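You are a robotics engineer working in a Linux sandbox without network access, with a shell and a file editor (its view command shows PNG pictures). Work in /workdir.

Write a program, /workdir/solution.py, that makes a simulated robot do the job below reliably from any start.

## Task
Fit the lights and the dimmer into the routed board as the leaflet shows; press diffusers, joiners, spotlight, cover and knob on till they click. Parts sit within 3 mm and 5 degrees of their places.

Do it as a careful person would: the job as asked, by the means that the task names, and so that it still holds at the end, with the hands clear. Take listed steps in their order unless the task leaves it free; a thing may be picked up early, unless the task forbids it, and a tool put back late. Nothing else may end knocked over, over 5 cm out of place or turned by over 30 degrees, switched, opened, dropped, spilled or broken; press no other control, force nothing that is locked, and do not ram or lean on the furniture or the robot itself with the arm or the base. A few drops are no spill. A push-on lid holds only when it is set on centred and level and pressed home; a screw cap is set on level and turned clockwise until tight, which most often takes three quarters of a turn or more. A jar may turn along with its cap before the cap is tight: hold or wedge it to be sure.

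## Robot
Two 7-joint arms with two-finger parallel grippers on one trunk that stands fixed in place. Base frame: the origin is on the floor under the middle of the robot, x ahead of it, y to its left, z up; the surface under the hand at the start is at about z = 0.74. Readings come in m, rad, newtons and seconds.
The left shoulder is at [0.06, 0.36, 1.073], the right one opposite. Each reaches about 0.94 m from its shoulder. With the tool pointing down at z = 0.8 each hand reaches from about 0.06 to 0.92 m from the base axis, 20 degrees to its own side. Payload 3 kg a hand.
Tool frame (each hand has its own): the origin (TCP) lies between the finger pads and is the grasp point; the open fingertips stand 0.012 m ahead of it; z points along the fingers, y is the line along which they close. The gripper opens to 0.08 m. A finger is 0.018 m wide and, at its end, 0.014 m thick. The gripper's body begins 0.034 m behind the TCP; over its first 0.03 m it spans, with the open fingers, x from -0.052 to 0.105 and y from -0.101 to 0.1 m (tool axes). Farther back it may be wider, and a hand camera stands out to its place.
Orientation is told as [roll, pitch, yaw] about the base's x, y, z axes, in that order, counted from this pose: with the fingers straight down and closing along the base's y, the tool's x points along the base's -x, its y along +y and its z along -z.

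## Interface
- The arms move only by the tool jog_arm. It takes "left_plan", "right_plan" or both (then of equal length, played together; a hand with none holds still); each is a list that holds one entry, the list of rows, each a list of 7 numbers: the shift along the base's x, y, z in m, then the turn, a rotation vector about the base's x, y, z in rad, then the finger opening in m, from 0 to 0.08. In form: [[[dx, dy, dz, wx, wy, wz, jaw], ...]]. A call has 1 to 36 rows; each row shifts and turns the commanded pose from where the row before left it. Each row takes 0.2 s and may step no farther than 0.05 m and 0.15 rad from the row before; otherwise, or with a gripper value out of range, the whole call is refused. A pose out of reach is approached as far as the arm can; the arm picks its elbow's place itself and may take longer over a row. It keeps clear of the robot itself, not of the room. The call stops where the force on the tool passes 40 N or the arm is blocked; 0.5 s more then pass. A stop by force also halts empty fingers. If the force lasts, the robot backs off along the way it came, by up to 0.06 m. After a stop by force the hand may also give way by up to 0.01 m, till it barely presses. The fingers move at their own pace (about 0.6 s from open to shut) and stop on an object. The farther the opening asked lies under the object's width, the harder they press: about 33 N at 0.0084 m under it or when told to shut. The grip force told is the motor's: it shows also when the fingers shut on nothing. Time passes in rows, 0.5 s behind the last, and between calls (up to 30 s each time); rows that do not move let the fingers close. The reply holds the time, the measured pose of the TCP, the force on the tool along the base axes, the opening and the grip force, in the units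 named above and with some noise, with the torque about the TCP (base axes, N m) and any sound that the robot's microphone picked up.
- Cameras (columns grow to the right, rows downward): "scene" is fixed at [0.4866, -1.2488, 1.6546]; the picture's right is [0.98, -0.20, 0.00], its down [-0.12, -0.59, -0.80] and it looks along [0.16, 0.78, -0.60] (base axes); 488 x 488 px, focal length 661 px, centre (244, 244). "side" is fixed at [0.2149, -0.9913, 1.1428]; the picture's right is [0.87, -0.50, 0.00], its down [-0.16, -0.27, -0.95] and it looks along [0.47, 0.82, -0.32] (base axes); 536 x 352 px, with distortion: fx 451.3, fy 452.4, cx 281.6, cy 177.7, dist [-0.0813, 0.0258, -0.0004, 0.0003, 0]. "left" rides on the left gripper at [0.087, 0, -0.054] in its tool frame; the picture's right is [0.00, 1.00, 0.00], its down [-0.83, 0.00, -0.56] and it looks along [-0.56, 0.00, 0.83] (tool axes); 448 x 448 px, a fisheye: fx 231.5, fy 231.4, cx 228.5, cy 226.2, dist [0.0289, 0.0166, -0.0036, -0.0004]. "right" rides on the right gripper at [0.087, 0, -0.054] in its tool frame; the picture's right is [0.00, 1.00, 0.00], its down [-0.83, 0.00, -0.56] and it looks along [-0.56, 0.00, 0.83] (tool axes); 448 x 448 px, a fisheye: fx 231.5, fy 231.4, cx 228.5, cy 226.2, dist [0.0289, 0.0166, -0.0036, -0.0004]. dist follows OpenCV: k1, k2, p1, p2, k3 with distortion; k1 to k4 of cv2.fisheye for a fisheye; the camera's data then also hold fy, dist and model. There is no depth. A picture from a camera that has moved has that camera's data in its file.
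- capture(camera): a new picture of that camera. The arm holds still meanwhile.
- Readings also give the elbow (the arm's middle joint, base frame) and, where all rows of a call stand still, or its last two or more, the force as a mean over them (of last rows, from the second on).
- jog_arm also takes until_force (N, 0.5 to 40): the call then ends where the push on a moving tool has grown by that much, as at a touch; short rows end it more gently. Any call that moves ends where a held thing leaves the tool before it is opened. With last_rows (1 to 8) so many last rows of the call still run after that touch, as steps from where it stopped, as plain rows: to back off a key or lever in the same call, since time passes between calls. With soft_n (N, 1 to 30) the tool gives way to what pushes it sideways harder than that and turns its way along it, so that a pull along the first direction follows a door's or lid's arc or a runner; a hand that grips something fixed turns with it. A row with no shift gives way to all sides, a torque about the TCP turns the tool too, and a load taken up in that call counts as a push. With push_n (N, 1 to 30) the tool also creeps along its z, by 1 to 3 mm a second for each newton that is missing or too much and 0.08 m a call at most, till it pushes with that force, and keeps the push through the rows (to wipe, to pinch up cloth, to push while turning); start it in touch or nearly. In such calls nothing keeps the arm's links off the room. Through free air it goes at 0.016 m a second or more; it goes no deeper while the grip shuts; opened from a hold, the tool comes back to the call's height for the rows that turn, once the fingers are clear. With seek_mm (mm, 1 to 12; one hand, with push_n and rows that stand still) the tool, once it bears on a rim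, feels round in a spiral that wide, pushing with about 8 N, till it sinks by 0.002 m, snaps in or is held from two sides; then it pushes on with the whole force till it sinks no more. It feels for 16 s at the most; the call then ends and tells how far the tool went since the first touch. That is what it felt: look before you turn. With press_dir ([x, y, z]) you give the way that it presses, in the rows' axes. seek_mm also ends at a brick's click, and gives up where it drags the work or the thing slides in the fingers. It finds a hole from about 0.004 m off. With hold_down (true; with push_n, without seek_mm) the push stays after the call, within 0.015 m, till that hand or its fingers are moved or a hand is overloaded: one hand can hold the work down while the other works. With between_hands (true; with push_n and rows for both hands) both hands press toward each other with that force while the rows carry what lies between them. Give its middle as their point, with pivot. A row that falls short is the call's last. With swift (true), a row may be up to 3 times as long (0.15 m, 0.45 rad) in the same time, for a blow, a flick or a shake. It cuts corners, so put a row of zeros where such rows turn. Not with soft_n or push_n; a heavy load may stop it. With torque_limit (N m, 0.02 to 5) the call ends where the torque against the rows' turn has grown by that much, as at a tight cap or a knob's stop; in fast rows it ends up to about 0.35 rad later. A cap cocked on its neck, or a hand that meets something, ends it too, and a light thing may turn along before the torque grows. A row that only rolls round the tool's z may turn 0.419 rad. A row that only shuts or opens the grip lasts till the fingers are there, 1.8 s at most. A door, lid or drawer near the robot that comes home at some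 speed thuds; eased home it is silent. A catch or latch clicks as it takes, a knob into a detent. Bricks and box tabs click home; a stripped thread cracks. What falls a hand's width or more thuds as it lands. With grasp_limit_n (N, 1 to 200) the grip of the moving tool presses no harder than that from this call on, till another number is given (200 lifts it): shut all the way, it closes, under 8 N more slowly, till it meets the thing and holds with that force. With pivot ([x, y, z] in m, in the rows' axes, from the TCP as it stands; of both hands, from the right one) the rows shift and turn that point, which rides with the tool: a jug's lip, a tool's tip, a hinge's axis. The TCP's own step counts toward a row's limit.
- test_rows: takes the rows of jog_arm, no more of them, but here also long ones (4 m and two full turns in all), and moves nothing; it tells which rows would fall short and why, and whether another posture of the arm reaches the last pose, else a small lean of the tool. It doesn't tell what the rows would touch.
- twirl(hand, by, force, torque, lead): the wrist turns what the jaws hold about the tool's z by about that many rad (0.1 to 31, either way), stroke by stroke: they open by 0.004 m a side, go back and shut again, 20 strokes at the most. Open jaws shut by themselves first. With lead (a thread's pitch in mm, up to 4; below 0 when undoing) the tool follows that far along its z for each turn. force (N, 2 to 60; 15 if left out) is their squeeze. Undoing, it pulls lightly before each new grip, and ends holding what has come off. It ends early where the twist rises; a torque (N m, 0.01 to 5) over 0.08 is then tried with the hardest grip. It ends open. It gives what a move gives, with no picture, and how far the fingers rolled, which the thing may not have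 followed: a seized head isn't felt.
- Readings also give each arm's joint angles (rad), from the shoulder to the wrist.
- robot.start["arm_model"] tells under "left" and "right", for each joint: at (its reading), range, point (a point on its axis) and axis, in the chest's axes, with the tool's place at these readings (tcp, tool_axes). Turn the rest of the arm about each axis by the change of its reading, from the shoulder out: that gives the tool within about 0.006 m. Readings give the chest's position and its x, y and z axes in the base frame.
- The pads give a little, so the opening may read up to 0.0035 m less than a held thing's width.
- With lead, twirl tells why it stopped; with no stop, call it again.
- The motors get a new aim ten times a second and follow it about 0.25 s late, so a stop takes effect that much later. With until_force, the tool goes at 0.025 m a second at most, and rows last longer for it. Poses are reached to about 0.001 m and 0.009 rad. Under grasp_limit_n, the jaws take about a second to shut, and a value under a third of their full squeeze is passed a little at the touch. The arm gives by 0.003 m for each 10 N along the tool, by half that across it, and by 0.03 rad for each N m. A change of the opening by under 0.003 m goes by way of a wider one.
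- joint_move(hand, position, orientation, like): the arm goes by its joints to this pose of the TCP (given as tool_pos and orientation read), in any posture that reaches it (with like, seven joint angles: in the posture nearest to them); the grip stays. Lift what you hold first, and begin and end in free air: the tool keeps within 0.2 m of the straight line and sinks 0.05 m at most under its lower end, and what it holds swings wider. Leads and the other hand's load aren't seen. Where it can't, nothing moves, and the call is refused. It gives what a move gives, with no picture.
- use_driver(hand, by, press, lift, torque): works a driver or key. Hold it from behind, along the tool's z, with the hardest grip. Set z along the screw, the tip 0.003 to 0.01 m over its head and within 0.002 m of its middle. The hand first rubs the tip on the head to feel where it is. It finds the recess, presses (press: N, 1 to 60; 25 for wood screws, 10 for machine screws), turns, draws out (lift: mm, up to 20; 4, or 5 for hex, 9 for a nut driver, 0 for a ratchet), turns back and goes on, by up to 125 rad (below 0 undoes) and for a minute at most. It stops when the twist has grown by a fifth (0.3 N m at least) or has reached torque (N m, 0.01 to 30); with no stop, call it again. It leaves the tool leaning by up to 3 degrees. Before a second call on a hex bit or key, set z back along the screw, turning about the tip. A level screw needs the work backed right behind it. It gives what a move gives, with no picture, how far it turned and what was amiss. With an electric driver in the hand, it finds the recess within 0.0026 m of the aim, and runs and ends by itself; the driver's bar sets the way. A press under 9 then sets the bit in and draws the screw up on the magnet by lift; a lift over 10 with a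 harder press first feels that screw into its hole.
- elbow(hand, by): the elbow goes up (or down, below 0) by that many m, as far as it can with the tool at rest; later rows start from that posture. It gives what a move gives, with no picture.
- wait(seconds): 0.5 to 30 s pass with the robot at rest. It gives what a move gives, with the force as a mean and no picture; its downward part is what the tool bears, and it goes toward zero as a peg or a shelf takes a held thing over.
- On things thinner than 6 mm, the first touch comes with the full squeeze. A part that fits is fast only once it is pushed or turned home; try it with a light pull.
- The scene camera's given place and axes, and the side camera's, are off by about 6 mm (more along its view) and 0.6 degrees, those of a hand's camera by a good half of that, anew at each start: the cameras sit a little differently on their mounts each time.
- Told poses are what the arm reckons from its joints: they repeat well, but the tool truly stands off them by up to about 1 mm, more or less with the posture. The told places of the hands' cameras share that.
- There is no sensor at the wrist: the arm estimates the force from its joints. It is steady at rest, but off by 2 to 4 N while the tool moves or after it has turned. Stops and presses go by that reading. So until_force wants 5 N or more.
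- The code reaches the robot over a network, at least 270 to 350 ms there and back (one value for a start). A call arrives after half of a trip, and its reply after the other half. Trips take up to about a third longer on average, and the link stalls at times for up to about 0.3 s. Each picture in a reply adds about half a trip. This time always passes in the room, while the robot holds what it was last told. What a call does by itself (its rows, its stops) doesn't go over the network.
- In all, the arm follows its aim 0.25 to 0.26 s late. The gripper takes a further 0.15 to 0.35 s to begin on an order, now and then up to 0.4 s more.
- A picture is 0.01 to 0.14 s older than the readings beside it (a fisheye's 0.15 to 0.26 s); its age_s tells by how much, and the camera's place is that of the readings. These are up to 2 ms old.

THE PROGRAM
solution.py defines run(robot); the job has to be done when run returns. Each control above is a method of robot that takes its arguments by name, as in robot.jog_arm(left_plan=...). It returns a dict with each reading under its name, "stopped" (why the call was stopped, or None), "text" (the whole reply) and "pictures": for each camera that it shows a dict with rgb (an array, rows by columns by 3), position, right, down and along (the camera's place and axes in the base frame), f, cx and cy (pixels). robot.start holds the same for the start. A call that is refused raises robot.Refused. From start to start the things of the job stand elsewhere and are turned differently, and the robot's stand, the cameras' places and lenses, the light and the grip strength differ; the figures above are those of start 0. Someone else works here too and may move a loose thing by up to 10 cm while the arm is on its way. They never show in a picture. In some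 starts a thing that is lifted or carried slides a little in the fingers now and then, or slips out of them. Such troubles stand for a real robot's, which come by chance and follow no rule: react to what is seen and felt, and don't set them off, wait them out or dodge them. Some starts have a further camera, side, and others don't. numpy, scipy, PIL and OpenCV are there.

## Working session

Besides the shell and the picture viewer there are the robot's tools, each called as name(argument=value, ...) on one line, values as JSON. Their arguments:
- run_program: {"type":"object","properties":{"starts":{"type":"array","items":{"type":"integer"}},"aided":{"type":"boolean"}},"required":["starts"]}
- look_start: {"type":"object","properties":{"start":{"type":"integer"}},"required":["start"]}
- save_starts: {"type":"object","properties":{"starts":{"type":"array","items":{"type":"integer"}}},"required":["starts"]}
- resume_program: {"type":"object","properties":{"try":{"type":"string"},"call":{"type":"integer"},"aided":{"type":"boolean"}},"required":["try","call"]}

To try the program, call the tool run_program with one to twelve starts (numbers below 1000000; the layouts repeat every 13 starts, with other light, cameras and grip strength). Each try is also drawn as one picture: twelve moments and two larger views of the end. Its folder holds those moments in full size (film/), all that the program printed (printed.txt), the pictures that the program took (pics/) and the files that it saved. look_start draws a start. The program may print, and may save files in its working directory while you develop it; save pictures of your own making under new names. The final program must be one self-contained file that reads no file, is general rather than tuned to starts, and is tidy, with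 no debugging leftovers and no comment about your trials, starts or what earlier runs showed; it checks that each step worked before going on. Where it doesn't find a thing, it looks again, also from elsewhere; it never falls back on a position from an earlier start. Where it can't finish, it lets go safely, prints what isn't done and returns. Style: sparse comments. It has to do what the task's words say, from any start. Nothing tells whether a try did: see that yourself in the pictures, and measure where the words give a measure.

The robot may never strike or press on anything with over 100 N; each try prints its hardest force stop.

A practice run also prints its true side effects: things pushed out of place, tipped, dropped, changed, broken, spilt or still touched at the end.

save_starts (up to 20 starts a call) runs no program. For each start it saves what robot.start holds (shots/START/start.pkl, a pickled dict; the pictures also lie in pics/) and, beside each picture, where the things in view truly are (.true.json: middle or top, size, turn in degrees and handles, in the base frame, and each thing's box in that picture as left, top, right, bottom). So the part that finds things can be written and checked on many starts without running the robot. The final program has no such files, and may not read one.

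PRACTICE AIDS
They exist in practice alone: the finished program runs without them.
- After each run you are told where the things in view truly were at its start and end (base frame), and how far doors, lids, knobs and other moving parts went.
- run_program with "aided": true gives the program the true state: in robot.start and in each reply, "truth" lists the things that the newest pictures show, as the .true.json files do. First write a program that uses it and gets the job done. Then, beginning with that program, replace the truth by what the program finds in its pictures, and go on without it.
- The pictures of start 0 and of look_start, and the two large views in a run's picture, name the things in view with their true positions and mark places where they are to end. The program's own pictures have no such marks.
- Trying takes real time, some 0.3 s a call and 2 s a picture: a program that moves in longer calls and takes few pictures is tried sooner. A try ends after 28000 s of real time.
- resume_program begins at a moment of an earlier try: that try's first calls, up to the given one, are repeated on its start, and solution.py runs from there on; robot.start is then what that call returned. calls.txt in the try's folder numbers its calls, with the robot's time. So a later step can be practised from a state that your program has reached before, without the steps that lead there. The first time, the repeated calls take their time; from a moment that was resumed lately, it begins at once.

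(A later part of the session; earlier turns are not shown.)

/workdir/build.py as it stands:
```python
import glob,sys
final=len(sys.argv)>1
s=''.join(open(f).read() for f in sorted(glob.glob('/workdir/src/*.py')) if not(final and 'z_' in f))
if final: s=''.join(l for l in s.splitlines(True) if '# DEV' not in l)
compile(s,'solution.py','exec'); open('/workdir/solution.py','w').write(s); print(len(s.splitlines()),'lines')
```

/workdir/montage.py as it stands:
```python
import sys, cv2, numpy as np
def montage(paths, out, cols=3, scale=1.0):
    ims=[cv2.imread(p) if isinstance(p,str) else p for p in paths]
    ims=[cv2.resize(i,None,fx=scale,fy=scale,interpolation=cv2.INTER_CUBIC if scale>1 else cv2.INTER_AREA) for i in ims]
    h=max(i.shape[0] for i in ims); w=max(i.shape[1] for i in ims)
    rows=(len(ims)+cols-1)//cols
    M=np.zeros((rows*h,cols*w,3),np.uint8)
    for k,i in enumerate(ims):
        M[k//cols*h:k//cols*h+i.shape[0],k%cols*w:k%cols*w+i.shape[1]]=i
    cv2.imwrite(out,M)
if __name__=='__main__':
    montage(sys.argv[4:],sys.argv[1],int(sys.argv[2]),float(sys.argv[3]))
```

```bash
cd /workdir && cat src/f_*.py
```

```text
# ---------------------------------------------------------------- the job

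# x, distance to the arm's side of the board, z, heading (left arm) and lean
SURVEY = [(0.68, 0.33, 0.94, 180, 0), (0.73, 0.04, 0.92, 180, 0), (0.73, 0.06, 0.88, 90, 5),
          (0.72, 0.03, 0.90, 0, 20), (0.66, 0.28, 0.92, 0, 15), (0.80, 0.33, 0.92, 0, 25)]
OVERVIEW = Grid((0.45, -0.75), (1.1, 0.65), 0.002)
HOVER = 0.04


class Job:
    def __init__(self, robot):
        self.robot = robot
        self.arms = [Arm(robot, "left"), Arm(robot, "right")]
        self.scene = Scene([arm.reach for arm in self.arms])
        self.open = np.ones(OVERVIEW.size, np.float32)

    # moving about

    def fly(self, arm, goal, jaw=None, part=None, hold=None):
        """Takes the hand, and the part that it holds, over everything to the goal."""
        load = apply(hold, part.shape.skin) if part else None
        terrain = self.scene.terrain([part])
        return arm.arrive(route(arm.reach, arm.aim, arm.joints[6], goal, terrain, max(arm.gap, jaw or 0), load), jaw)

    def park(self, arm):
        if not self.fly(arm, arm.parking):
            arm.unwind()
        arm.parked = True

    def travel(self, arm, goal, jaw=None, part=None, hold=None):
        """Flies to the goal with the other arm out of the way; if stopped, once more from higher up."""
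        for other in self.arms:
            if other is not arm and not other.parked:
                self.park(other)
        if self.fly(arm, goal, jaw, part, hold):
            return True
        arm.arrive([arm.raised(0.06)])
        if not part:
            self.park(arm)
            arm.unwind()
        return self.fly(arm, goal, jaw, part, hold)

    # looking

    def survey(self):
        """Finds the board, calibrates both hand cameras on it and maps the table."""
        scene = self.scene
        views = [View(self.robot.start["pictures"][arm.name], arm.mount, arm.tool, arm.gap) for arm in self.arms]
        board = find_board(views)
        for arm, y in zip(self.arms * 2, (0.02, -0.05, 0.2, -0.25)):
            if board is None:
                self.travel(arm, tool_at((0.72, y, 0.94), np.pi, 0))
                board = find_board([arm.look()])
        if board is None:
            return False
        views = []
        for arm in self.arms:
            own = []
            for x, aside, z, heading, lean in SURVEY:
                self.travel(arm, tool_at((x, board[1, 3] + aside * arm.side, z), heading * DEG * arm.side, lean * DEG))
                own.append(arm.look())
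            board = calibrate(arm.mount, own, board)
            if board is None:
                return False
            views += own
        scene.board = levelled(board, TABLE)
        maps = colour_maps(views, OVERVIEW, scene.board)
        table, cells = table_top(maps, OVERVIEW, scene.board), OVERVIEW.index(MAP.points())
        red = cv2.morphologyEx((maps["red"] > 0.5).astype(np.uint8), cv2.MORPH_OPEN, disc(0.012, OVERVIEW))
        rig = np.maximum.accumulate(red[:, ::-1], 1)[:, ::-1] * (OVERVIEW.points()[..., 1] < board[1, 3] - 0.3)
        scene.fixed[cv2.dilate(rig.astype(np.uint8), disc(0.008, OVERVIEW))[cells] > 0] = TABLE + 0.13
        leaflet = find_leaflet(maps, OVERVIEW, scene.board)
        scene.add_leaflet(flat(scene.board[0, 3] + 0.16, scene.board[1, 3], TABLE) if leaflet is None else leaflet)
        scene.table = table[cells]
        self.open = cv2.dilate(table.astype(np.uint8), disc(0.02, OVERVIEW)) * (scene.fixed < TABLE + 0.001)[MAP.index(OVERVIEW.points())]
        maps["open"] *= self.open * ~OVERVIEW.footprint(apply(scene.board, BOARD.hull), 0.004)
        find_parts(scene.parts, views, maps, OVERVIEW, scene.board)
        return True

    def confirm(self, part, view):
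        """Refines a loose part's place, or forgets it if the view shows that it isn't there."""
        views = [view.without(self.scene.bodies([part]))]
        fit = fit_shape(part.shape, part.pose, views, standing(part.shape, 3), np.eye(4))
        quality = fit.support * likeness(part, fit.pose, views)
        log_fit("confirm", part, fit, quality)  # DEV
        if fit.seen > 0.6 and quality < 0.36:
            part.forget()
        elif fit.seen > 0.6 or quality > 0.55:
            spin = rotvec(fit.pose[:3, :3] @ part.pose[:3, :3].T)[2]
            part.pose = frame(np.r_[fit.pose[:2, 3], part.pose[2, 3]], turn(spin * UP) @ part.pose[:3, :3])

    def vantage(self, point, away, side, arms):
        """The easiest arm and tool pose from which a hand camera sees the point from about that side."""
        heading, lean, angle = corners(np.arange(24) * 15 * DEG, LEANS, np.array([19, 32, 45]) * DEG).T
        tools = tool_at(point, heading, lean)
        sight = tools[:, :3, 2] * np.cos(angle)[:, None] - tools[:, :3, 0] * np.sin(angle)[:, None]
        tools[:, :3, 3] -= sight * away + tools[:, :3, :3] @ arms[0].mount.told[:3, 3]
        terrain = self.scene.terrain()
        blocked = np.maximum(terrain.sink(tools, BODY, True), terrain.sink(tools, finger_points(0.08), True)) > -0.012
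        costs = [3 * arm.reach.strain(tools) ** 4 + 20 * sight @ unit(side) + 100 * blocked + 0.5 * arm.parked
                 + 0.1 * abs(arm.reach.posture(tools)[2] - arm.joints[6]) + 2 * (angle - 19 * DEG) for arm in arms]
        arm, best = np.unravel_index(np.argmin(costs), np.shape(costs))
        return arms[arm], tools[best]

    def look_at(self, point, away=0.22, side=UP, arms=None):
        arm, tool = self.vantage(point, away, side, arms or self.arms)
        self.travel(arm, tool, 0.08)
        return arm.look()

    def masked(self, part, views):
        """The views with the known parts blanked that could be taken for this one, unless it may lie on them."""
        alike = [other for other in self.scene.known() if {*other.colours} & {*part.colours}]
        if part.base in alike and part.base.seated and likeness(part.base, part.base.pose, views) < 0.8:
            alike.remove(part.base)
        return [view.without([other.hull for other in alike]) for view in views]

    def identify(self, part, place, views):
        """The lost part, this one or one like it, that the views show at a place, and its fit."""
        scene, views = self.scene, self.masked(part, views)
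        lost = [other for other in scene.parts if other.pose is None]
        ground = scene.terrain(lost).height[MAP.footprint(apply(place, part.shape.hull), 0.005)]
        heights, counts = np.unique(ground.round(3), return_counts=True)
        seat = (scene.board @ part.seat)[:3, 3]
        levels = [*heights[np.argsort(-counts)[:3]]] + [seat[2]] * int(norm(seat[:2] - place[:2, 3]) < 0.02)
        fits = {other: lying(other.shape, place, views, levels) for other in lost
                if other is part or other.colours == part.colours and other.shape is not part.shape}
        found = max(fits, key=lambda other: fits[other].evidence)
        log_lying(found, fits[found], place, views, levels)  # DEV
        return found if fits[found].evidence > 0 and right_hue(found, fits[found].pose, views) else None, fits[found]

    def inspect(self, part, place, arm):
        """Looks at a place from all sides, and gives a pose to the lost part that lies there."""
        views = [self.look_at(apply(place, [0.4 * part.shape.length * part.shape.slim * x, 0, 0]), 0.15,
                              place[:3, :3] @ [x, y, 1.4], [arm]) for x, y in ((0, 1), (1, 0), (0, -1), (-1, 0))]
        found, fit = self.identify(part, place, views)
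        if found and fit.support > 0.4:
            found.pose = fit.pose

    def leads(self, part, view, untried):
        """The places in a view where the lost part may lie, the likeliest first."""
        board, leads = self.scene.board, []
        maps = colour_maps(self.masked(part, [view]), OVERVIEW, board)
        maps["open"] *= untried * (maps["seen"] > 0.1)
        for _, x, y, yaw in blobs(part, maps, OVERVIEW):
            found, fit = self.identify(part, flat(x, y, rest_height(board, (x, y, 0)) + 0.01, yaw), [view])
            if found:
                place = flat(*apply(fit.pose, found.shape.middle), yaw_of(fit.pose) if part.shape.slim else yaw)
                leads.append((fit.evidence * fit.support, place))
        return [place for _, place in sorted(leads, key=lambda lead: -lead[0])]

    def search(self, part):
        """Looks for a part, first where it was last, then all over the table."""
        scene = self.scene
        untried = self.open * scene.table[MAP.index(OVERVIEW.points())]
        points = corners((0.64, 0.82), scene.board[1, 3] + np.array([-0.42, -0.26, 0, 0.22, 0.36]), (TABLE,))
        last = points[8 if part.shape.slim else 1] if part.last is None else part.last
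        for point in [last, *sorted(points + RANDOM.normal(0, 0.015, points.shape), key=lambda point: norm(point - last))]:
            view = self.look_at(np.r_[point[:2], TABLE], side=RANDOM.normal(UP, 0.15 * part.searches))
            for other in scene.known():
                if not other.seated and norm(other.centre - point) < 0.15:
                    self.confirm(other, view)
            for place in self.leads(part, view, untried)[:2]:
                self.inspect(part, place, next(arm for arm in self.arms if arm.mount is view.mount))
                if part.pose is not None:
                    return
                untried[OVERVIEW.footprint(apply(place, part.shape.hull))] = 0
        part.searches += 1

    def board_in(self, view):
        """The board as this view shows it, with the small errors of the arm's reckoning in it."""
        scene = self.scene
        for doubt, search in ((1.5, (6,)), (6, (24, 10, 4))):
            fit = fit_shape(BOARD, scene.board, [view.without(scene.bodies())],
                            (doubt, doubt, 0.6, 0.25, 0.25, 0.4 * doubt), search=search)
            log_fit("board", None, fit, fit.support)  # DEV
            if fit.support > 0.55:
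                scene.move_board(levelled(fit.pose, TABLE))
                return fit.pose
        return None

    def follow_board(self, view):
        """Finds the board again, also if it has been shifted far."""
        scene, before = self.scene, self.scene.board
        if self.board_in(view) is not None:
            return True
        for guess in guess_board([view]):
            scene.move_board(guess)
            if norm(guess[:2, 3] - before[:2, 3]) < 0.15 and self.board_in(view) is not None:
                return True
            scene.move_board(before)
        return False

    def check_board(self):
        return any(self.follow_board(self.look_at(self.scene.board[:3, 3], away, (0, aside, 1)))
                   for away, aside in ((0.26, 0), (0.3, 0.3), (0.3, -0.3)))

    # picking up and putting down

    def approach(self, arm, move):
        """Goes over the part and has a close look; gives the move's start pose for where the part truly is."""
        part, before = move.part, move.part.pose
        if not self.travel(arm, shifted(move.start, UP * HOVER), move.width + 0.02):
            return None
        view = arm.look()
        for other in self.scene.known():
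            if not other.seated and distance(other.hull, apply(before, part.shape.hull)) < 0.035:
                self.confirm(other, view)
        if part.pose is None or norm(part.pose[:3, 3] - before[:3, 3]) > 0.008:
            return None
        return part.pose @ inv(before) @ move.start

    def pick(self, arm, move):
        """Grips the part and gives its pose in the tool frame."""
        part, tool = move.part, self.approach(arm, move)
        room = -1 if tool is None else self.scene.terrain([part]).room(tool[None], move.width)[0]
        if room < ROOMS[1]:
            return None
        opening = min(move.width + 2 * max(room - 0.0015, 0.0015), 0.08)
        hold, doubt = inv(tool) @ part.pose, 1 if upright(part.pose) else 3
        part.forget()
        if arm.follow([shifted(tool, UP * 0.025), tool], opening, speed=0.025, until_force=10) and arm.close_on(move.width):
            return self.as_gripped(arm, part, inv(arm.tool) @ tool @ hold, doubt)
        self.release(arm, opening)
        return None

    def as_gripped(self, arm, part, hold, doubt):
        """Measures a fresh hold, starting from the pose into which the pads have pushed the part."""
        view, hold = arm.look(), between_pads(part.shape, hold)
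        spread = (doubt, 0.8, 0.4 * doubt, 0.4 * doubt, 0.6 * doubt ** 2, 0.5)
        fit = fit_shape(part.shape, view.tool @ hold, [view.without(self.scene.bodies([part]))], spread,
                        flat(0, 0, 0, heading_of(view.tool)), search=(6 * doubt, 4))
        log_fit("gripped", part, fit, fit.support)  # DEV
        return inv(view.tool) @ fit.pose if fit.support > 0.4 else hold

    def in_hand(self, part, hold, view):
        """The part's pose in the tool frame, if it is seen; between flat pads it can only slide and pitch."""
        axes, pose = flat(0, 0, 0, heading_of(view.tool)), view.tool @ hold
        same = fit_shape(part.shape, pose, [view], (0.6, 0.15, 0.4, 0.1, 0.5, 0.15), axes, (3,))
        slid = fit_shape(part.shape, pose, [view], (4, 0.3, 4, 0.1, 6, 0.2), axes, (20, 8, 4))
        log_hand(part, view, hold, same, slid)  # DEV
        fit = slid if slid.support > same.support + 0.05 else same
        return inv(view.tool) @ fit.pose if fit.support > 0.42 else None

    def release(self, arm, gap):
        eased = arm.raised(-0.0003)
        arm.follow([eased] if eased[2, 3] > arm.aim[2, 3] + 0.001 else [], speed=0.04)
        arm.follow([arm.aim, shifted(arm.aim, UP * 0.015), shifted(arm.aim, UP * HOVER)], gap, speed=0.08)

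    def set_down(self, arm, part, hold, place, gap):
        """Carries the part to a free place, lowers it till it touches, and sees how it stands."""
        if not self.travel(arm, shifted(place @ inv(hold), UP * 0.012), None, part, hold):
            place = levelled(arm.tool @ hold, rest_height(self.scene.board, arm.tool[:3, 3]))
        seen = self.in_hand(part, hold, arm.look())
        hold = hold if seen is None else seen
        tool = shifted(arm.tool, UP * (rest_height(self.scene.board, place[:3, 3]) + 0.0005
                                       - apply(arm.tool @ hold, part.shape.hull)[:, 2].min()))
        arm.follow([shifted(tool, UP * 0.006), tool], speed=0.025, until_force=8)
        pose = arm.tool @ hold
        part.pose = levelled(pose, rest_height(self.scene.board, pose[:3, 3]))
        self.release(arm, gap)
        if seen is None or tilt_of(pose) > 8 * DEG:
            part.forget()
        else:
            self.confirm(part, arm.look())

    def stand_up(self, arm, part, hold):
        """Puts a held part down upright; the other hand takes it over where one hand can't turn it that far."""
        rest = stance(part.shape, arm.tool, hold, arm.held)
        if rest is None:
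            arm, hold = self.hand_over(arm, part, hold)
            rest = stance(part.shape, arm.tool, hold, arm.held)
        if rest is None:
            rest = part.shape.resting((waiting_pose(arm.tool) @ hold)[:3, :3])
        place, gap = self.scene.resting_place(part, arm.reach, rest, hold, arm.held, arm.tool[:3, 3])
        self.set_down(arm, part, hold, place, gap)

    def hand_over(self, giver, part, hold):
        """Gives the arm that holds the part afterwards, and its hold."""
        cost, take = best_take(part, hold, giver.held)
        if not np.isfinite(cost):
            return giver, hold
        taker, between = self.arms[giver.side > 0], hold @ take
        tools = meeting(self.scene.reaches, between if giver.side > 0 else inv(between))
        given, taken = tools[::giver.side]
        opening, width = part.shape.width + 0.008, giver.held
        ready = self.travel(giver, waiting_pose(given), None, part, hold) and giver.arrive([backed(given, 0.16), given])
        if ready:
            taken = giver.tool @ between
            ready = (self.fly(taker, waiting_pose(taken), opening) and taker.arrive([backed(taken, 0.16), backed(taken, 0.04)]))
            log_meeting(giver, taker, part, hold)  # DEV
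            ready = ready and taker.arrive([taken], speed=0.025, until_force=10) and taker.close_on(part.shape.width)
        keeper, other = (taker, giver) if ready else (giver, taker)
        if not other.parked:
            other.open(width + 0.008 if ready else opening)
            other.arrive([backed(other.tool, 0.04)], speed=0.05)
            self.withdraw(other, 0.12)
            self.park(other)
        self.withdraw(keeper, 0.04)
        return keeper, self.as_gripped(taker, part, inv(take), 2) if ready else hold

    def withdraw(self, arm, by):
        tool = backed(arm.tool, by)
        arm.arrive([tool, frame(tool[:3, 3], waiting_pose(tool)[:3, :3])])

    # fitting

    def line_up(self, arm, part, hold):
        """Brings the held part just over its seat; gives the hold and the tool pose at which it is home."""
        for _ in range(4):
            view = arm.look()
            seen = self.in_hand(part, hold, view)
            hold = hold if seen is None else seen
            board = self.board_in(view.without([apply(view.tool @ hold, solid.hull) for solid in part.shape.solids]))
            if seen is None or board is None:
                return hold, None
            home = aligned(part.shape, hold, arm.tool, board @ part.seat)
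            if self.scene.terrain([part]).sink(shifted(home, UP * part.let_go), finger_points(arm.gap)) > 0.001:
                return hold, None
            if arm.near(shifted(home, UP * (arm.tool - home)[2, 3]), 0.004, 2 * DEG):
                break
            arm.nudge(shifted(home, UP * (part.depth + 0.012)))
        for height in (0.008, 0.005, 0.002):
            if not arm.nudge(shifted(home, UP * (part.depth + height)), until_force=10):
                return hold, None
            log_step("over", arm, home, arm.force[2])  # DEV
        return hold, home

    def sink_to(self, arm, part, goal, slack):
        """Bears down lightly toward the goal, and feels round if the tool stays above it."""
        free = arm.force[2]  # DEV
        arm.nudge(goal, speed=0.015, rest=2)
        for radius in (0.0012, 0.0022, None):
            log_step("sink %s" % radius, arm, goal, free)  # DEV
            if arm.tool[2, 3] - goal[2, 3] < slack or arm.clicked:
                return True
            if radius:
                arm.wiggle(radius, 0.3 * radius / part.shape.length * (not part.shape.round))
        return False

    def press(self, arm, home, free):
        """Presses harder step by step until it clicks."""
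        for below in np.arange(0.002, 0.022, 0.003):
            if arm.clicked or arm.force[2] - free > 22 or not arm.follow([shifted(home, -UP * below)], speed=0.02, rest=2):
                break
            log_step("press", arm, home, free)  # DEV

    def insert(self, arm, part, hold, move):
        entered, above = False, part.depth - part.let_go + 0.012
        if self.travel(arm, shifted(move.end, UP * above), None, part, hold):
            for _ in range(2):
                hold, home = self.line_up(arm, part, hold)
                if home is None:
                    break
                free, arm.sounds = arm.force[2], ""
                entered = self.sink_to(arm, part, shifted(home, UP * (part.depth - 0.004)), 0.001)
                if entered:
                    break
                arm.follow([arm.raised(0.012)], speed=0.04)
        if not entered:
            self.stand_up(arm, part, hold)
            self.check_board()
            return
        if part.clicks:
            self.press(arm, home, free)
        else:
            arm.follow([shifted(home, UP * part.let_go)], speed=0.015)
        self.release(arm, max(move.end_gap - 0.003, move.width + 0.003))
        part.pose = self.scene.board @ part.seat
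        part.seated = arm.clicked or self.touch(arm, part)
        if not part.seated:
            part.forget()
            self.check_board()
        elif not part.clicks:
            self.measure_seat(part, arm.look())

    def touch(self, arm, part):
        """Feels with shut fingertips whether the part is down in its seat, and helps it home."""
        heading, lean = heading_of(arm.tool), np.arccos(-arm.tool[2, 2].clip(-1, 1))
        tool = fingertips_on(apply(part.pose, UP * part.shape.hull[:, 2].max()), heading, lean)
        down = arm.follow([shifted(tool, UP * 0.025), shifted(tool, UP * 0.012)], 0, speed=0.025, rest=1, until_force=10)
        free = arm.force[2]
        if down:
            down = self.sink_to(arm, part, shifted(tool, -UP * 0.0025), 0.0042) and arm.force[2] - free > 1.5
        if part.clicks and arm.tool[2, 3] - tool[2, 3] < 0.007:
            self.press(arm, tool, free)
            down = arm.clicked or abs(arm.tool[2, 3] - tool[2, 3]) < 0.001
        arm.follow([arm.raised(0.015), arm.raised(HOVER)], speed=0.06)
        arm.open(0.06)
        return down

    def measure_seat(self, base, view):
        """Moves the seats of the parts that go on a fitted one to where it lies in its pocket."""
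        board = self.board_in(view)
        if board is not None:
            fit = fit_shape(base.shape, board @ base.seat, [view.without(self.scene.bodies([base]))],
                            (0.6, 0.6, 0.3, 0.1, 0.1, 0.6), search=(5,))
            log_seat(base, fit, board)  # DEV
            for part in self.scene.parts:
                if part.base is base and fit.support > 0.5:
                    part.seat = levelled(inv(board) @ fit.pose, part.seat[2, 3])

    def drag(self, arm, move):
        part, tool = move.part, self.approach(arm, move)
        if tool is None:
            return
        arm.follow([shifted(tool, UP * 0.008)], move.end_gap, rest=4)
        free, shift = arm.force[2], (move.end - move.start)[:3, 3]
        for below in np.arange(0.003, 0.016, 0.002):
            arm.follow([shifted(tool, -UP * below)], speed=0.02, rest=2)
            log_step("drag", arm, tool, free)  # DEV
            if arm.force[2] - free > 6:
                break
        start = arm.tool
        arm.follow([shifted(arm.aim, shift)], speed=0.025, rest=2)
        log_step("dragged", arm, shifted(tool, shift), free)  # DEV
        part.pose = shifted(part.pose, (arm.tool - start)[:3, 3] * [1, 1, 0])
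        part.forget()
        arm.follow([arm.raised(HOVER)], speed=0.06)

    def perform(self, move):
        log_move(self, move)  # DEV
        arm, part, start = self.arms[move.arm], move.part, move.part.pose
        if move.kind == "drag":
            return self.drag(arm, move)
        try:
            hold = self.pick(arm, move)
            if hold is None:
                return
            if move.kind == "fit":
                self.insert(arm, part, hold, move)
            elif move.kind == "set down":
                self.set_down(arm, part, hold, move.end @ inv(move.start) @ start, max(move.end_gap - 0.003, move.width + 0.003))
            else:
                self.stand_up(arm, part, hold)
        except Slipped as slip:
            arm = slip.args[0]
            log_lost(arm, part)  # DEV
            part.last, part.pose = arm.tool[:3, 3], None
            for each in self.arms:
                if each.tool[2, 2] > -0.7:
                    self.withdraw(each, 0.12)
            arm.arrive([arm.raised(HOVER)])

    def fit(self, part):
        for _ in range(14):
            for lost in self.scene.parts:
                if lost.pose is None and not self.search(lost) and lost is part:
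                    return False
            move = self.scene.next_move(part)
            if not np.isfinite(move.cost):
                return False
            self.perform(move)
            if part.seated:
                return True
        return False

    def check_board(self):
        self.board_in(self.look_at(self.scene.board[:3, 3], 0.26))

    # the board

    def pull_board(self, goal):
        """Pinches the near rim of the board and slides it to the goal."""
        scene = self.scene
        place, width = min(RIMS, key=lambda rim: (scene.board @ rim[0])[0, 3])
        rim = Part("rim", Shape([Prism((20, width / MM), 0, 24)], [loop(20, 0)]), (), place, 0, 0.0165)
        rim.shape.period = np.pi
        terrain = scene.terrain()
        here = Grips(rim, scene.board @ place, scene.reaches, None)
        move = link("pull", rim, here, Grips(rim, goal @ place, scene.reaches, None))
        arm = self.arms[move.arm]
        end = goal @ inv(scene.board) @ move.start
        self.travel(arm, shifted(move.start, UP * HOVER), width + 0.006)
        before = scene.board
        self.board_in(arm.look())
        tool = scene.board @ inv(before) @ move.start
        if arm.follow([shifted(tool, UP * 0.02), tool], speed=0.025, until_force=10):
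            arm.open(0)
            print("rim gap", arm.gap, width)  # DEV
            start = arm.tool
            arm.follow([end], speed=0.05, rest=1)
            log_step("pulled", arm, end, 0)  # DEV
            scene.move_board(levelled(arm.tool @ inv(start) @ scene.board, TABLE))
        self.release(arm, width + 0.005)
        self.board_in(arm.look())

    def bring_board(self):
        scene = self.scene
        goal = scene.work_place()
        print("board", scene.board[:2, 3], "to", goal[:2, 3])  # DEV
        for _ in range(10):
            blockers = scene.in_the_way(goal)
            if not blockers:
                break
            move = cheapest(scene.out_of_the_way(part, [apply(goal, BOARD.hull)], goal) for part in blockers)
            if not np.isfinite(move.cost):
                return
            self.perform(move)
            if move.part.pose is None:
                self.search(move.part)
        if norm(goal[:2, 3] - scene.board[:2, 3]) > 0.01:
            self.pull_board(goal)

    def return_board(self, home):
        """Pushes the board back with both fingertips on its near edge."""
        scene = self.scene
        if norm(home[:2, 3] - scene.board[:2, 3]) < 0.015:
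            return
        yaw = wrap(yaw_of(scene.board), np.pi / 2)
        ahead = flat(0, 0, 0, yaw)[:3, 0]
        back = (apply(scene.board, BOARD.hull) - scene.board[:3, 3]) @ ahead
        shift = home[:3, 3] - scene.board[:3, 3]
        tool = tool_at(scene.board[:3, 3] + ahead * (back.min() - 0.011) + UP * 0.02, yaw + np.pi, 0)
        arm = min(self.arms, key=lambda arm: arm.reach.strain(shifted(tool, shift)) + 0.01 * arm.parked)
        self.travel(arm, shifted(tool, UP * HOVER - ahead * 0.008), 0.08)
        if arm.follow([shifted(tool, -ahead * 0.008)], speed=0.025, until_force=10):
            start = arm.tool
            arm.follow([tool, shifted(tool, shift)], speed=0.04, until_force=20)
            log_step("pushed", arm, shifted(tool, shift), 0)  # DEV
            scene.move_board(shifted(scene.board, (arm.tool - start)[:3, 3] * [1, 1, 0] - ahead * 0.01))
            arm.follow([shifted(arm.aim, -ahead * 0.008)])
        arm.follow([arm.raised(HOVER + 0.02)])

    def work(self):
        if not self.survey():
            return
        log_survey(self)  # DEV
        home = self.scene.board
        for part in self.scene.parts:
            if part.pose is None:
                self.search(part)
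        self.bring_board()
        for part in self.scene.parts:
            if not self.fit(part):
                print("not fitted:", part.name)
        self.return_board(home)
        for arm in self.arms:
            self.park(arm)
```

```bash
cd /workdir && cat src/z_*.py; cat lib.py t7.py t5.py
```

```text
import pickle, sys, traceback
np.set_printoptions(suppress=True, precision=2, linewidth=200)
LOG = dict(views=[], hand=[], t=0, truth=None, lost=[])
OUT = []
_print = print
def print(*a, end="\n"): OUT.append(" ".join(map(str, a)) + end)
def P(*a): print("%6.1f" % LOG["t"], *a)
def log_reply(arm, reply):
    LOG["t"] = reply["time"]
    extra = [l[:160] for l in reply["text"].split("\n") if l and not l.startswith(("left", "right", "time", "chest", "stops so far"))]
    if reply["stopped"] or extra: P("   [%s] %s %s" % (arm.name, (reply["stopped"] or "")[:90], extra), arm.tool[:3, 3].round(3).tolist(), "F", arm.force)
def log_view(arm, view, reply):
    pic = dict(reply["pictures"][arm.name]); pic["rgb"] = cv2.imencode(".png", np.asarray(pic["rgb"], np.uint8))[1]
    LOG["truth"] = reply.get("truth")
    view.index = len(LOG["views"])
    LOG["views"].append(dict(pic=pic, tool=arm.tool, hand=arm.name, gap=arm.gap, told=arm.mount.told, true=arm.mount.true, truth=LOG["truth"], t=LOG["t"]))
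def vs_truth(name, pose, shape=None):
    ts = [t for t in LOG["truth"] or [] if t["name"].endswith(name)]
    if not ts: return ""
    c = pose[:3, 3] if shape is None else apply(pose, shape.hull).mean(0) * 0 + apply(pose, UP * shape.hull[:, 2].max() / 2)
    t = min(ts, key=lambda t: norm(c[:2] - t["centre"][:2]))
    return "truth d %s tilt %s/%.0f" % (((c - t["centre"]) * 1e3).round(1), t["tilt"], tilt_of(pose) / DEG)
def log_fit(tag, part, fit, q):
    name = part.name if part else "board"
    P("  v%d %s %s q %.2f seen %.2f at %s yaw %.1f" % (len(LOG["views"]) - 1, tag, name, q, fit.seen, fit.pose[:3, 3].round(4).tolist(), yaw_of(fit.pose) / DEG), vs_truth(name, fit.pose, part.shape if part else BOARD))
def rel(a, b, axes):
    R = axes[:3, :3]
    return np.r_[(b[:3, 3] - a[:3, 3]) @ R * 1e3, rotvec(b[:3, :3] @ a[:3, :3].T) @ R / DEG].round(1)
def log_hand(part, view, hold, same, slid):
    axes = flat(0, 0, 0, heading_of(view.tool)); p = view.tool @ hold
    LOG["hand"].append((view.index, part.name, hold))
    P("  v%d hand same %.2f %s slid %.2f %s" % (view.index, same.support, rel(p, same.pose, axes), slid.support, rel(p, slid.pose, axes)), vs_truth(part.name, p, part.shape))
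def log_step(tag, arm, aim, free):
    P("   ", tag, "off", rel(aim, arm.tool, flat(0, 0, 0, heading_of(aim))), "Fz %.1f" % (arm.force[2] - free), arm.force, "gap %.4f" % arm.gap)
def log_seat(part, fit, board):
    P("  seat", part.name, "q %.2f" % fit.support, rel(board @ part.seat, fit.pose, board @ part.seat), vs_truth(part.name, fit.pose, part.shape))
def log_move(job, m):
    f = lambda t: "-" if t is None else "(%.3f %.3f h%.0f)" % (t[0, 3], t[1, 3], heading_of(t) / DEG); r = job.arms[m.arm].reach
    P("== %s %s %s c%.1f lean %.0f %s>%s strain %.2f %.2f" % (m.kind, m.part.name, "LR"[m.arm], m.cost, np.arccos(-m.start[2, 2]) / DEG, f(m.start), f(m.end), r.strain(m.start), 0 if m.end is None else r.strain(m.end)))
def log_survey(job):
    print(); P("survey", [p.name for p in job.scene.parts if p.pose is None])
def log_lost(arm, part):
    P("LOST", part.name, "at", arm.tool[:3, 3].round(3).tolist(), "sabotage" if SAB.pop("done", 0) else "real")
    if LOG["truth"] is not None:
        arm.look(); P("   lies", [(t["centre"], t["tilt"]) for t in LOG["truth"] if t["name"].endswith(part.name)])
def log_lying(part, fit, place, views, levels):
    if len(views) == 1: return P("     blob", part.name, place[:2, 3].round(3).tolist(), "sup %.2f ev %.0f" % (fit.support, fit.evidence), fit.evidence > 0 and right_hue(part, fit.pose, views))
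    LOG["lost"].append(dict(name=part.name, pose=fit.pose, place=place, views=[v.index for v in views], levels=levels, masks=[cv2.imencode(".png", v.open)[1] for v in views]))
    P("  v%d lying %s sup %.2f ev %.0f at %s levels %s" % (views[0].index, part.name, fit.support, fit.evidence, apply(fit.pose, part.shape.middle).round(3).tolist(), np.array(levels, float).round(3).tolist()), vs_truth(part.name, fit.pose, part.shape))
def log_meeting(giver, taker, part, hold):
    P("meeting", giver.name, giver.joints, taker.joints)
    if SAB.get("pictures"):
        LOG["hand"].append((taker.look().index, part.name, inv(taker.tool) @ giver.tool @ hold))
SAB = {}
def sabotage(arm, rows, speed):
    if arm.held > 0 and speed > 0.1 and len(rows) > 6 and arm.tool[2, 2] < -0.7 and SAB.get("left", 0) > 0 and SAB["rng"].random() < SAB["chance"]:
        k = int(SAB["rng"].integers(2, min(len(rows), 33) - 2)); SAB["left"] -= 1; SAB["done"] = 1
        return rows[:k] + [r[:6] + [min(0.08, arm.held + 0.012)] for r in rows[k:k + 3]] + [[0.0] * 7] * 4
    return rows
def run(robot):
    job = Job(robot)
    try:
        (EXPERIMENT or Job.work)(job)
    except Exception:
        print(traceback.format_exc()); _print(traceback.format_exc()[-900:])
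    finally:
        LOG["scene"] = [(p.name, p.pose, p.seated) for p in job.scene.parts], job.scene.board
        pickle.dump(LOG, open("log.pkl", "wb")); open("log.txt", "w").write("".join(OUT))
        _print("".join(l for l in "".join(OUT).splitlines(True) if any(k in l for k in ("LOST", "lies", "not ", "fell short")))[-700:])
EXPERIMENT = None
def drops(job):
    job.survey(); sc = job.scene; rng = np.random.default_rng(int(sc.board[0, 3] * 1e5))
    for p in sc.parts:
        if p.pose is None: job.search(p)
    order = [sc.parts[k] for k in (5, 4, 3, 9, 5, 2, 4, 12, 5, 9, 1, 3, 10, 4, 5, 11, 9, 3, 2, 12, 4, 6, 5, 9, 10, 11)]
    for part in order:
        if part.pose is None: continue
        move = sc.stand_up(part, sc.terrain([part]))
        if not np.isfinite(move.cost): P("no grip", part.name); continue
        log_move(job, move); arm = job.arms[move.arm]
        try:
            hold = job.pick(arm, move)
            if hold is not None:
                terrain = sc.terrain([part])
                for _ in range(500):
                    u = rng.random()
                    xy = apply(sc.board, [rng.uniform(-.17, .17), rng.uniform(-.11, .11), 0])[:2] if u < .4 else (sc.board @ part.seat)[:2, 3] + rng.normal(size=2) * .006 if u < .65 else np.array([rng.uniform(.64, .8), sc.board[1, 3] + rng.uniform(-.4, .4)])
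                    tool = tool_at((*xy, 0), rng.uniform(0, 6.28), rng.uniform(-10, 40) * DEG)
                    tool[:3, :3] = tool[:3, :3] @ turn([rng.normal() * .2, 0, 0])
                    tool[2, 3] += max(terrain.sink(tool, apply(hold, part.shape.skin)) + rng.uniform(.012, .04), terrain.sink(tool, BODY, True) + .01, terrain.sink(tool, finger_points(.08), True) + .005)
                    if arm.reach.strain(tool) < .7 and xy[0] > .62: break
                job.travel(arm, tool, None, part, hold)
                part.last = apply(arm.tool @ hold, part.shape.middle)
                arm.follow([arm.aim, arm.aim, arm.aim, arm.raised(.04)], min(.08, arm.held + .02), speed=.08)
        except Slipped as e:
            P("slipped"); part.last = e.args[0].tool[:3, 3]
        if part.pose is None and not job.search(part): P("not found", part.name)
EXPERIMENT = drops
import glob,pickle,time
exec(''.join(open(f).read() for f in sorted(glob.glob('/workdir/src/*.py'))))
print=_print
np.set_printoptions(suppress=True,precision=2,linewidth=200)
from montage import montage
NOM=frame([0.087,0,-0.054],np.array([[0,1,0],[-0.8267,0,-0.5627],[-0.5627,0,0.8267]]).T); NOM[:3,:3]=turn(rotvec(NOM[:3,:3]))
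def tpose(t): return flat(t['centre'][0],t['centre'][1],t['foot_top_z'][0],t['yaw']*DEG)
def alltruth(S):
    T={}
    for c in S:
        for t in c['truth'] or []: T.setdefault((t['name'],round(t['centre'][0],2),round(t['centre'][1],2)) if 'joiner' in t['name'] else t['name'],t)
    return list(T.values())
def shape_of(n):
    for k,l in LENGTHS.items():
        if n==k+' light bar': return light_bar(l)
        if n==k+' diffuser': return diffuser(l)
    return {'round joiner':JOINER,'round spotlight':SPOTLIGHT,'dimmer module':MODULE,'dimmer cover':COVER,'dimmer knob':KNOB,'routed board':BOARD}.get(n)
def overlay(v,shape,pose,k=3,size=None,bodies=()):
    rows=shape.edges(apply(inv(pose),v.camera[:3,3])); p=v.project(apply(pose,rows[:,:3])); m=v.clear(bodies)
    im=v.rgb[:,:,::-1].copy(); im[m==0]*=0.8
    im=cv2.resize(im.astype(np.uint8),None,fx=k,fy=k,interpolation=cv2.INTER_CUBIC)
    for q in p: cv2.circle(im,tuple(((q+.5)*k-.5).round().astype(int).tolist()),1,(0,0,255),-1)
    if size:
        c=((v.project(apply(pose,shape.middle))+.5)*k).clip(0,448*k)
        im=cv2.getRectSubPix(im,(size,size),(float(c[0]),float(c[1])))
    return im
def survey(s):
    S=pickle.load(open(glob.glob(f'/workdir/runs/00[89]_start{s}/shots.pkl')[0],'rb'))
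    M={h:Mount(NOM) for h in('left','right')}
    V={h:[View(c,M[h],frame(c['tool'],c['R']),c['gap']) for c in S if c['hand']==h] for h in M}
    return S,M,V,alltruth(S)
def loadrun(r):
    L=pickle.load(open(glob.glob(f'/workdir/runs/{r}*/log.pkl')[0],'rb')); V=[]
    for d in L['views']:
        pic=dict(d['pic']); pic['rgb']=cv2.imdecode(pic['rgb'],1)
        m=Mount(d['told']); m.true=d['true']; m.slack=3
        v=View(pic,m,d['tool'] if 'tool' in d else camera_frame(pic)@inv(m.told),d['gap']); v.truth=d['truth']; v.hand=d['hand']; v.t=d['t']; V.append(v)
    return L,V
def truth(v,name,near=None):
    ts=[t for t in v.truth if t['name'].endswith(name)]
    return min(ts,key=lambda t:0 if near is None else norm(np.array(t['centre'][:2])-near[:2]))
PARTS={p.name:p for p in make_parts()}
from lib import *
import sys
REACH=[Reach((0.06,0.36,1.073),1),Reach((0.06,-0.36,1.073),-1)]
def mkscene(s):
    f=f'/tmp/sc{s}.pkl'
    try: B,lf,top,red,T=pickle.load(open(f,'rb'))
    except Exception:
        S,M,V,T=survey(s); b=tpose([t for t in T if 'board' in t['name']][0])
        for h in M: B=calibrate(M[h],V[h][1:],b)
        vs=V['left'][1:]+V['right'][1:]
        g=Grid((0.45,-0.75),(1.1,0.65),0.002); m=colour_maps(vs,g,B)
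        lf=find_leaflet(m,g,B); top=table_top(m,g,B); idx=g.index(MAP.points())
        red=cv2.dilate(cv2.morphologyEx((m['red']>.5).astype(np.uint8),cv2.MORPH_OPEN,disc(0.012,g)),disc(0.015,g))[idx]>0
        top=top[idx]; pickle.dump((B,lf,top,red,T),open(f,'wb'))
    sc=Scene(REACH); sc.board=flat(*B[:2,3],TABLE,yaw_of(B)); sc.table=top; sc.add_leaflet(lf); sc.fixed[red]=TABLE+0.11
    T=list(T)
    for p in sc.parts:
        t=[t for t in T if t['name'].endswith(p.name)][0]; T.remove(t); p.pose=tpose(t)
    return sc
def desc(m):
    f=lambda t:'(%.2f %.2f h%4.0f)'%(t[0,3],t[1,3],heading_of(t)/DEG)
    if m.end is None: return '%s %s %s c%.1f w%.0f %s'%(m.kind,m.part.name,'LR'[m.arm],m.cost,m.width*1e3,f(m.start))
    return '%s %s %s c%.1f l%.0f %s>%s st %.2f %.2f'%(m.kind,m.part.name,'LR'[m.arm],m.cost,np.arccos(-m.start[2,2])/DEG,f(m.start),f(m.end),REACH[m.arm].strain(m.start),REACH[m.arm].strain(m.end))
def do(sc,m):
    if m.kind=='stand up':
        hold=inv(m.start)@m.part.pose; r=stance(m.part.shape,m.start,hold,m.width)
        m.part.pose=levelled(*(lambda p:(p,rest_height(sc.board,p[:3,3])))(sc.resting_place(m.part,REACH[m.arm],r,hold,m.width,m.start[:3,3])[0])); return
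    m.part.pose=m.end@inv(m.start)@m.part.pose
    if m.kind=='fit': m.part.seated=True; m.part.pose=sc.board@m.part.seat
if __name__=='__main__':
  for s in map(int,sys.argv[2:]):
    sc=mkscene(s); t0=time.time(); goal=sc.work_place(); v=int(sys.argv[1])
    print('== layout',s-13,'board',sc.board[:2,3],'%.0f'%(yaw_of(sc.board)/DEG),'pull %.3f'%(sc.board[0,3]-goal[0,3]),[p.name for p in sc.in_the_way(goal)],'%.1fs'%(time.time()-t0))
    for p in sc.in_the_way(goal):
        m=sc.out_of_the_way(p,[grown(sc.swept(goal),0.0)] if 0 else [apply(goal,BOARD.hull)],goal)
        if m.part is None: print('  FAIL clear',p.name); continue
        print('  ',desc(m)); do(sc,m)
    sc.move_board(goal)
    for p in sc.parts:
        for k in range(6):
            t0=time.time(); m=sc.next_move(p)
            if not np.isfinite(m.cost): print('  FAIL',p.name); p.seated=True; p.pose=sc.board@p.seat; break
            if v or m.kind!='fit' or m.cost>4.5: print('  ',desc(m),'%.1fs'%(time.time()-t0))
            do(sc,m)
            if p.seated: break
from lib import *
import sys
for s in map(int,sys.argv[1:]):
    S,M,V,T=survey(s); b=tpose([t for t in T if 'board' in t['name']][0])
    for h in M: B=calibrate(M[h],V[h][1:],b)
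    B=levelled(B,TABLE); vs=V['left'][1:]+V['right'][1:]; g=OVERVIEW
    m=colour_maps(vs,g,B); lf=find_leaflet(m,g,B); top=table_top(m,g,B)
    m['open']*=cv2.dilate(top.astype(np.uint8),disc(0.02,g))*~g.footprint(apply(B,BOARD.hull),0.004)
    sc=Scene([]); sc.add_leaflet(lf); m['open']*=(sc.fixed<TABLE+.001)[MAP.index(g.points())]
    OUT.clear(); ps=make_parts(); 
    find_parts(ps,vs,m,g,B); print()
    err=[min(norm(p.pose[:2,3]-t['centre'][:2]) for t in T if t['name'].endswith(p.name))*1e3 if p.pose is not None else 99 for p in ps]
    print(s,'leaflet',lf[:2,3].round(3).tolist(),'%.0f'%(yaw_of(lf)/DEG),'maxerr %.1f'%max(err),[p.name for p,e in zip(ps,err) if e>2])
```

```bash
cd /workdir && mv src/z_exp.py exps/drops.py && python build.py && (time python t5.py 13 14 15 16 17 18 19 20 21 22 23 24 25) 2>&1 | grep -v '^$' | tail -40
```

```text
2052 lines
long light bar 0.71; long diffuser 0.84; medium light bar 0.69; medium diffuser 0.84; short light bar 0.7; short diffuser 0.73; spotlight 0.77; dimmer cover 0.58; dimmer module 0.62; joiner 0.83; joiner 0.81; joiner 0.74; dimmer knob 0.84; 
13 leaflet [0.942, -0.236] 10 maxerr 1.5 []
long light bar 0.7; long diffuser 0.74; medium light bar 0.78; medium diffuser 0.65; short light bar 0.73; short diffuser 0.6; spotlight 0.79; dimmer cover 0.91; dimmer module 0.79; joiner 0.83; joiner 0.82; joiner 0.81; dimmer knob 0.6; 
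14 leaflet [0.934, -0.002] 0 maxerr 1.7 []
long light bar 0.68; long diffuser 0.78; medium light bar 0.75; medium diffuser 0.73; short light bar 0.79; short diffuser 0.65; spotlight 0.81; dimmer cover 0.64; dimmer module 0.66; joiner 0.77; joiner 0.76; joiner 0.65; dimmer knob 0.77; 
15 leaflet [0.93, -0.048] 0 maxerr 2.0 []
long light bar 0.68; long diffuser 0.66; medium light bar 0.7; medium diffuser 0.67; short light bar 0.77; short diffuser 0.77; spotlight 0.81; dimmer cover 0.77; dimmer module 0.8; joiner 0.82; joiner 0.81; joiner 0.77; dimmer knob 0.72; 
16 leaflet [0.938, 0.094] 0 maxerr 0.8 []
long light bar 0.74; long diffuser 0.79; medium light bar 0.81; medium diffuser 0.71; short light bar 0.8; short diffuser 0.6; spotlight 0.75; dimmer cover 0.8; dimmer module 0.79; joiner 0.79; joiner 0.79; joiner 0.76; dimmer knob 0.7; 
17 leaflet [0.938, -0.086] 0 maxerr 1.0 []
long light bar 0.67; long diffuser 0.65; medium light bar 0.71; medium diffuser 0.64; short light bar 0.7; short diffuser 0.69; spotlight 0.77; dimmer cover 0.7; dimmer module 0.75; joiner 0.83; joiner 0.78; joiner 0.6; dimmer knob 0.69; 
18 leaflet [0.946, -0.036] -10 maxerr 1.5 []
long light bar 0.79; long diffuser 0.81; medium light bar 0.78; medium diffuser 0.83; short light bar 0.77; short diffuser 0.68; spotlight 0.79; dimmer cover 0.7; dimmer module 0.76; joiner 0.84; joiner 0.79; joiner 0.78; dimmer knob 0.69; 
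19 leaflet [0.916, -0.08] -12 maxerr 1.1 []
long light bar 0.74; long diffuser 0.78; medium light bar 0.81; medium diffuser 0.84; short light bar 0.78; short diffuser 0.61; spotlight 0.82; dimmer cover 0.51; dimmer module 0.73; joiner 0.83; joiner 0.8; joiner 0.69; dimmer knob 0.63; 
20 leaflet [0.932, -0.068] 8 maxerr 0.9 []
long light bar 0.75; long diffuser 0.76; medium light bar 0.81; medium diffuser 0.64; short light bar 0.79; short diffuser 0.6; spotlight 0.83; dimmer cover 0.68; dimmer module 0.8; joiner 0.83; joiner 0.77; joiner 0.77; dimmer knob 0.77; 
21 leaflet [0.962, -0.028] 14 maxerr 1.1 []
long light bar 0.74; long diffuser 0.78; medium light bar 0.79; medium diffuser 0.83; short light bar 0.79; short diffuser 0.78; spotlight 0.78; dimmer cover 0.89; dimmer module 0.72; joiner 0.82; joiner 0.8; joiner 0.6; dimmer knob 0.77; 
22 leaflet [0.936, 0.13] -10 maxerr 1.2 []
long light bar 0.81; long diffuser 0.8; medium light bar 0.8; medium diffuser 0.82; short light bar 0.81; short diffuser 0.75; spotlight 0.82; dimmer cover 0.72; dimmer module 0.76; joiner 0.77; joiner 0.57; joiner 0.54; dimmer knob 0.81; 
23 leaflet [0.95, 0.07] -4 maxerr 1.5 []
long light bar 0.73; long diffuser 0.82; medium light bar 0.69; medium diffuser 0.67; short light bar 0.72; short diffuser 0.82; spotlight 0.75; dimmer cover 0.73; dimmer module 0.62; joiner 0.83; joiner 0.67; joiner 0.31; dimmer knob 0.75; 
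24 leaflet [0.93, -0.078] 0 maxerr 99.0 ['joiner']
long light bar 0.72; long diffuser 0.81; medium light bar 0.74; medium diffuser 0.63; short light bar 0.77; short diffuser 0.66; spotlight 0.84; dimmer cover 0.79; dimmer module 0.73; joiner 0.85; joiner 0.81; joiner 0.74; dimmer knob 0.75; 
25 leaflet [0.96, -0.014] 12 maxerr 1.2 []
real	1m26.014s
user	2m0.913s
sys	0m0.512s
```

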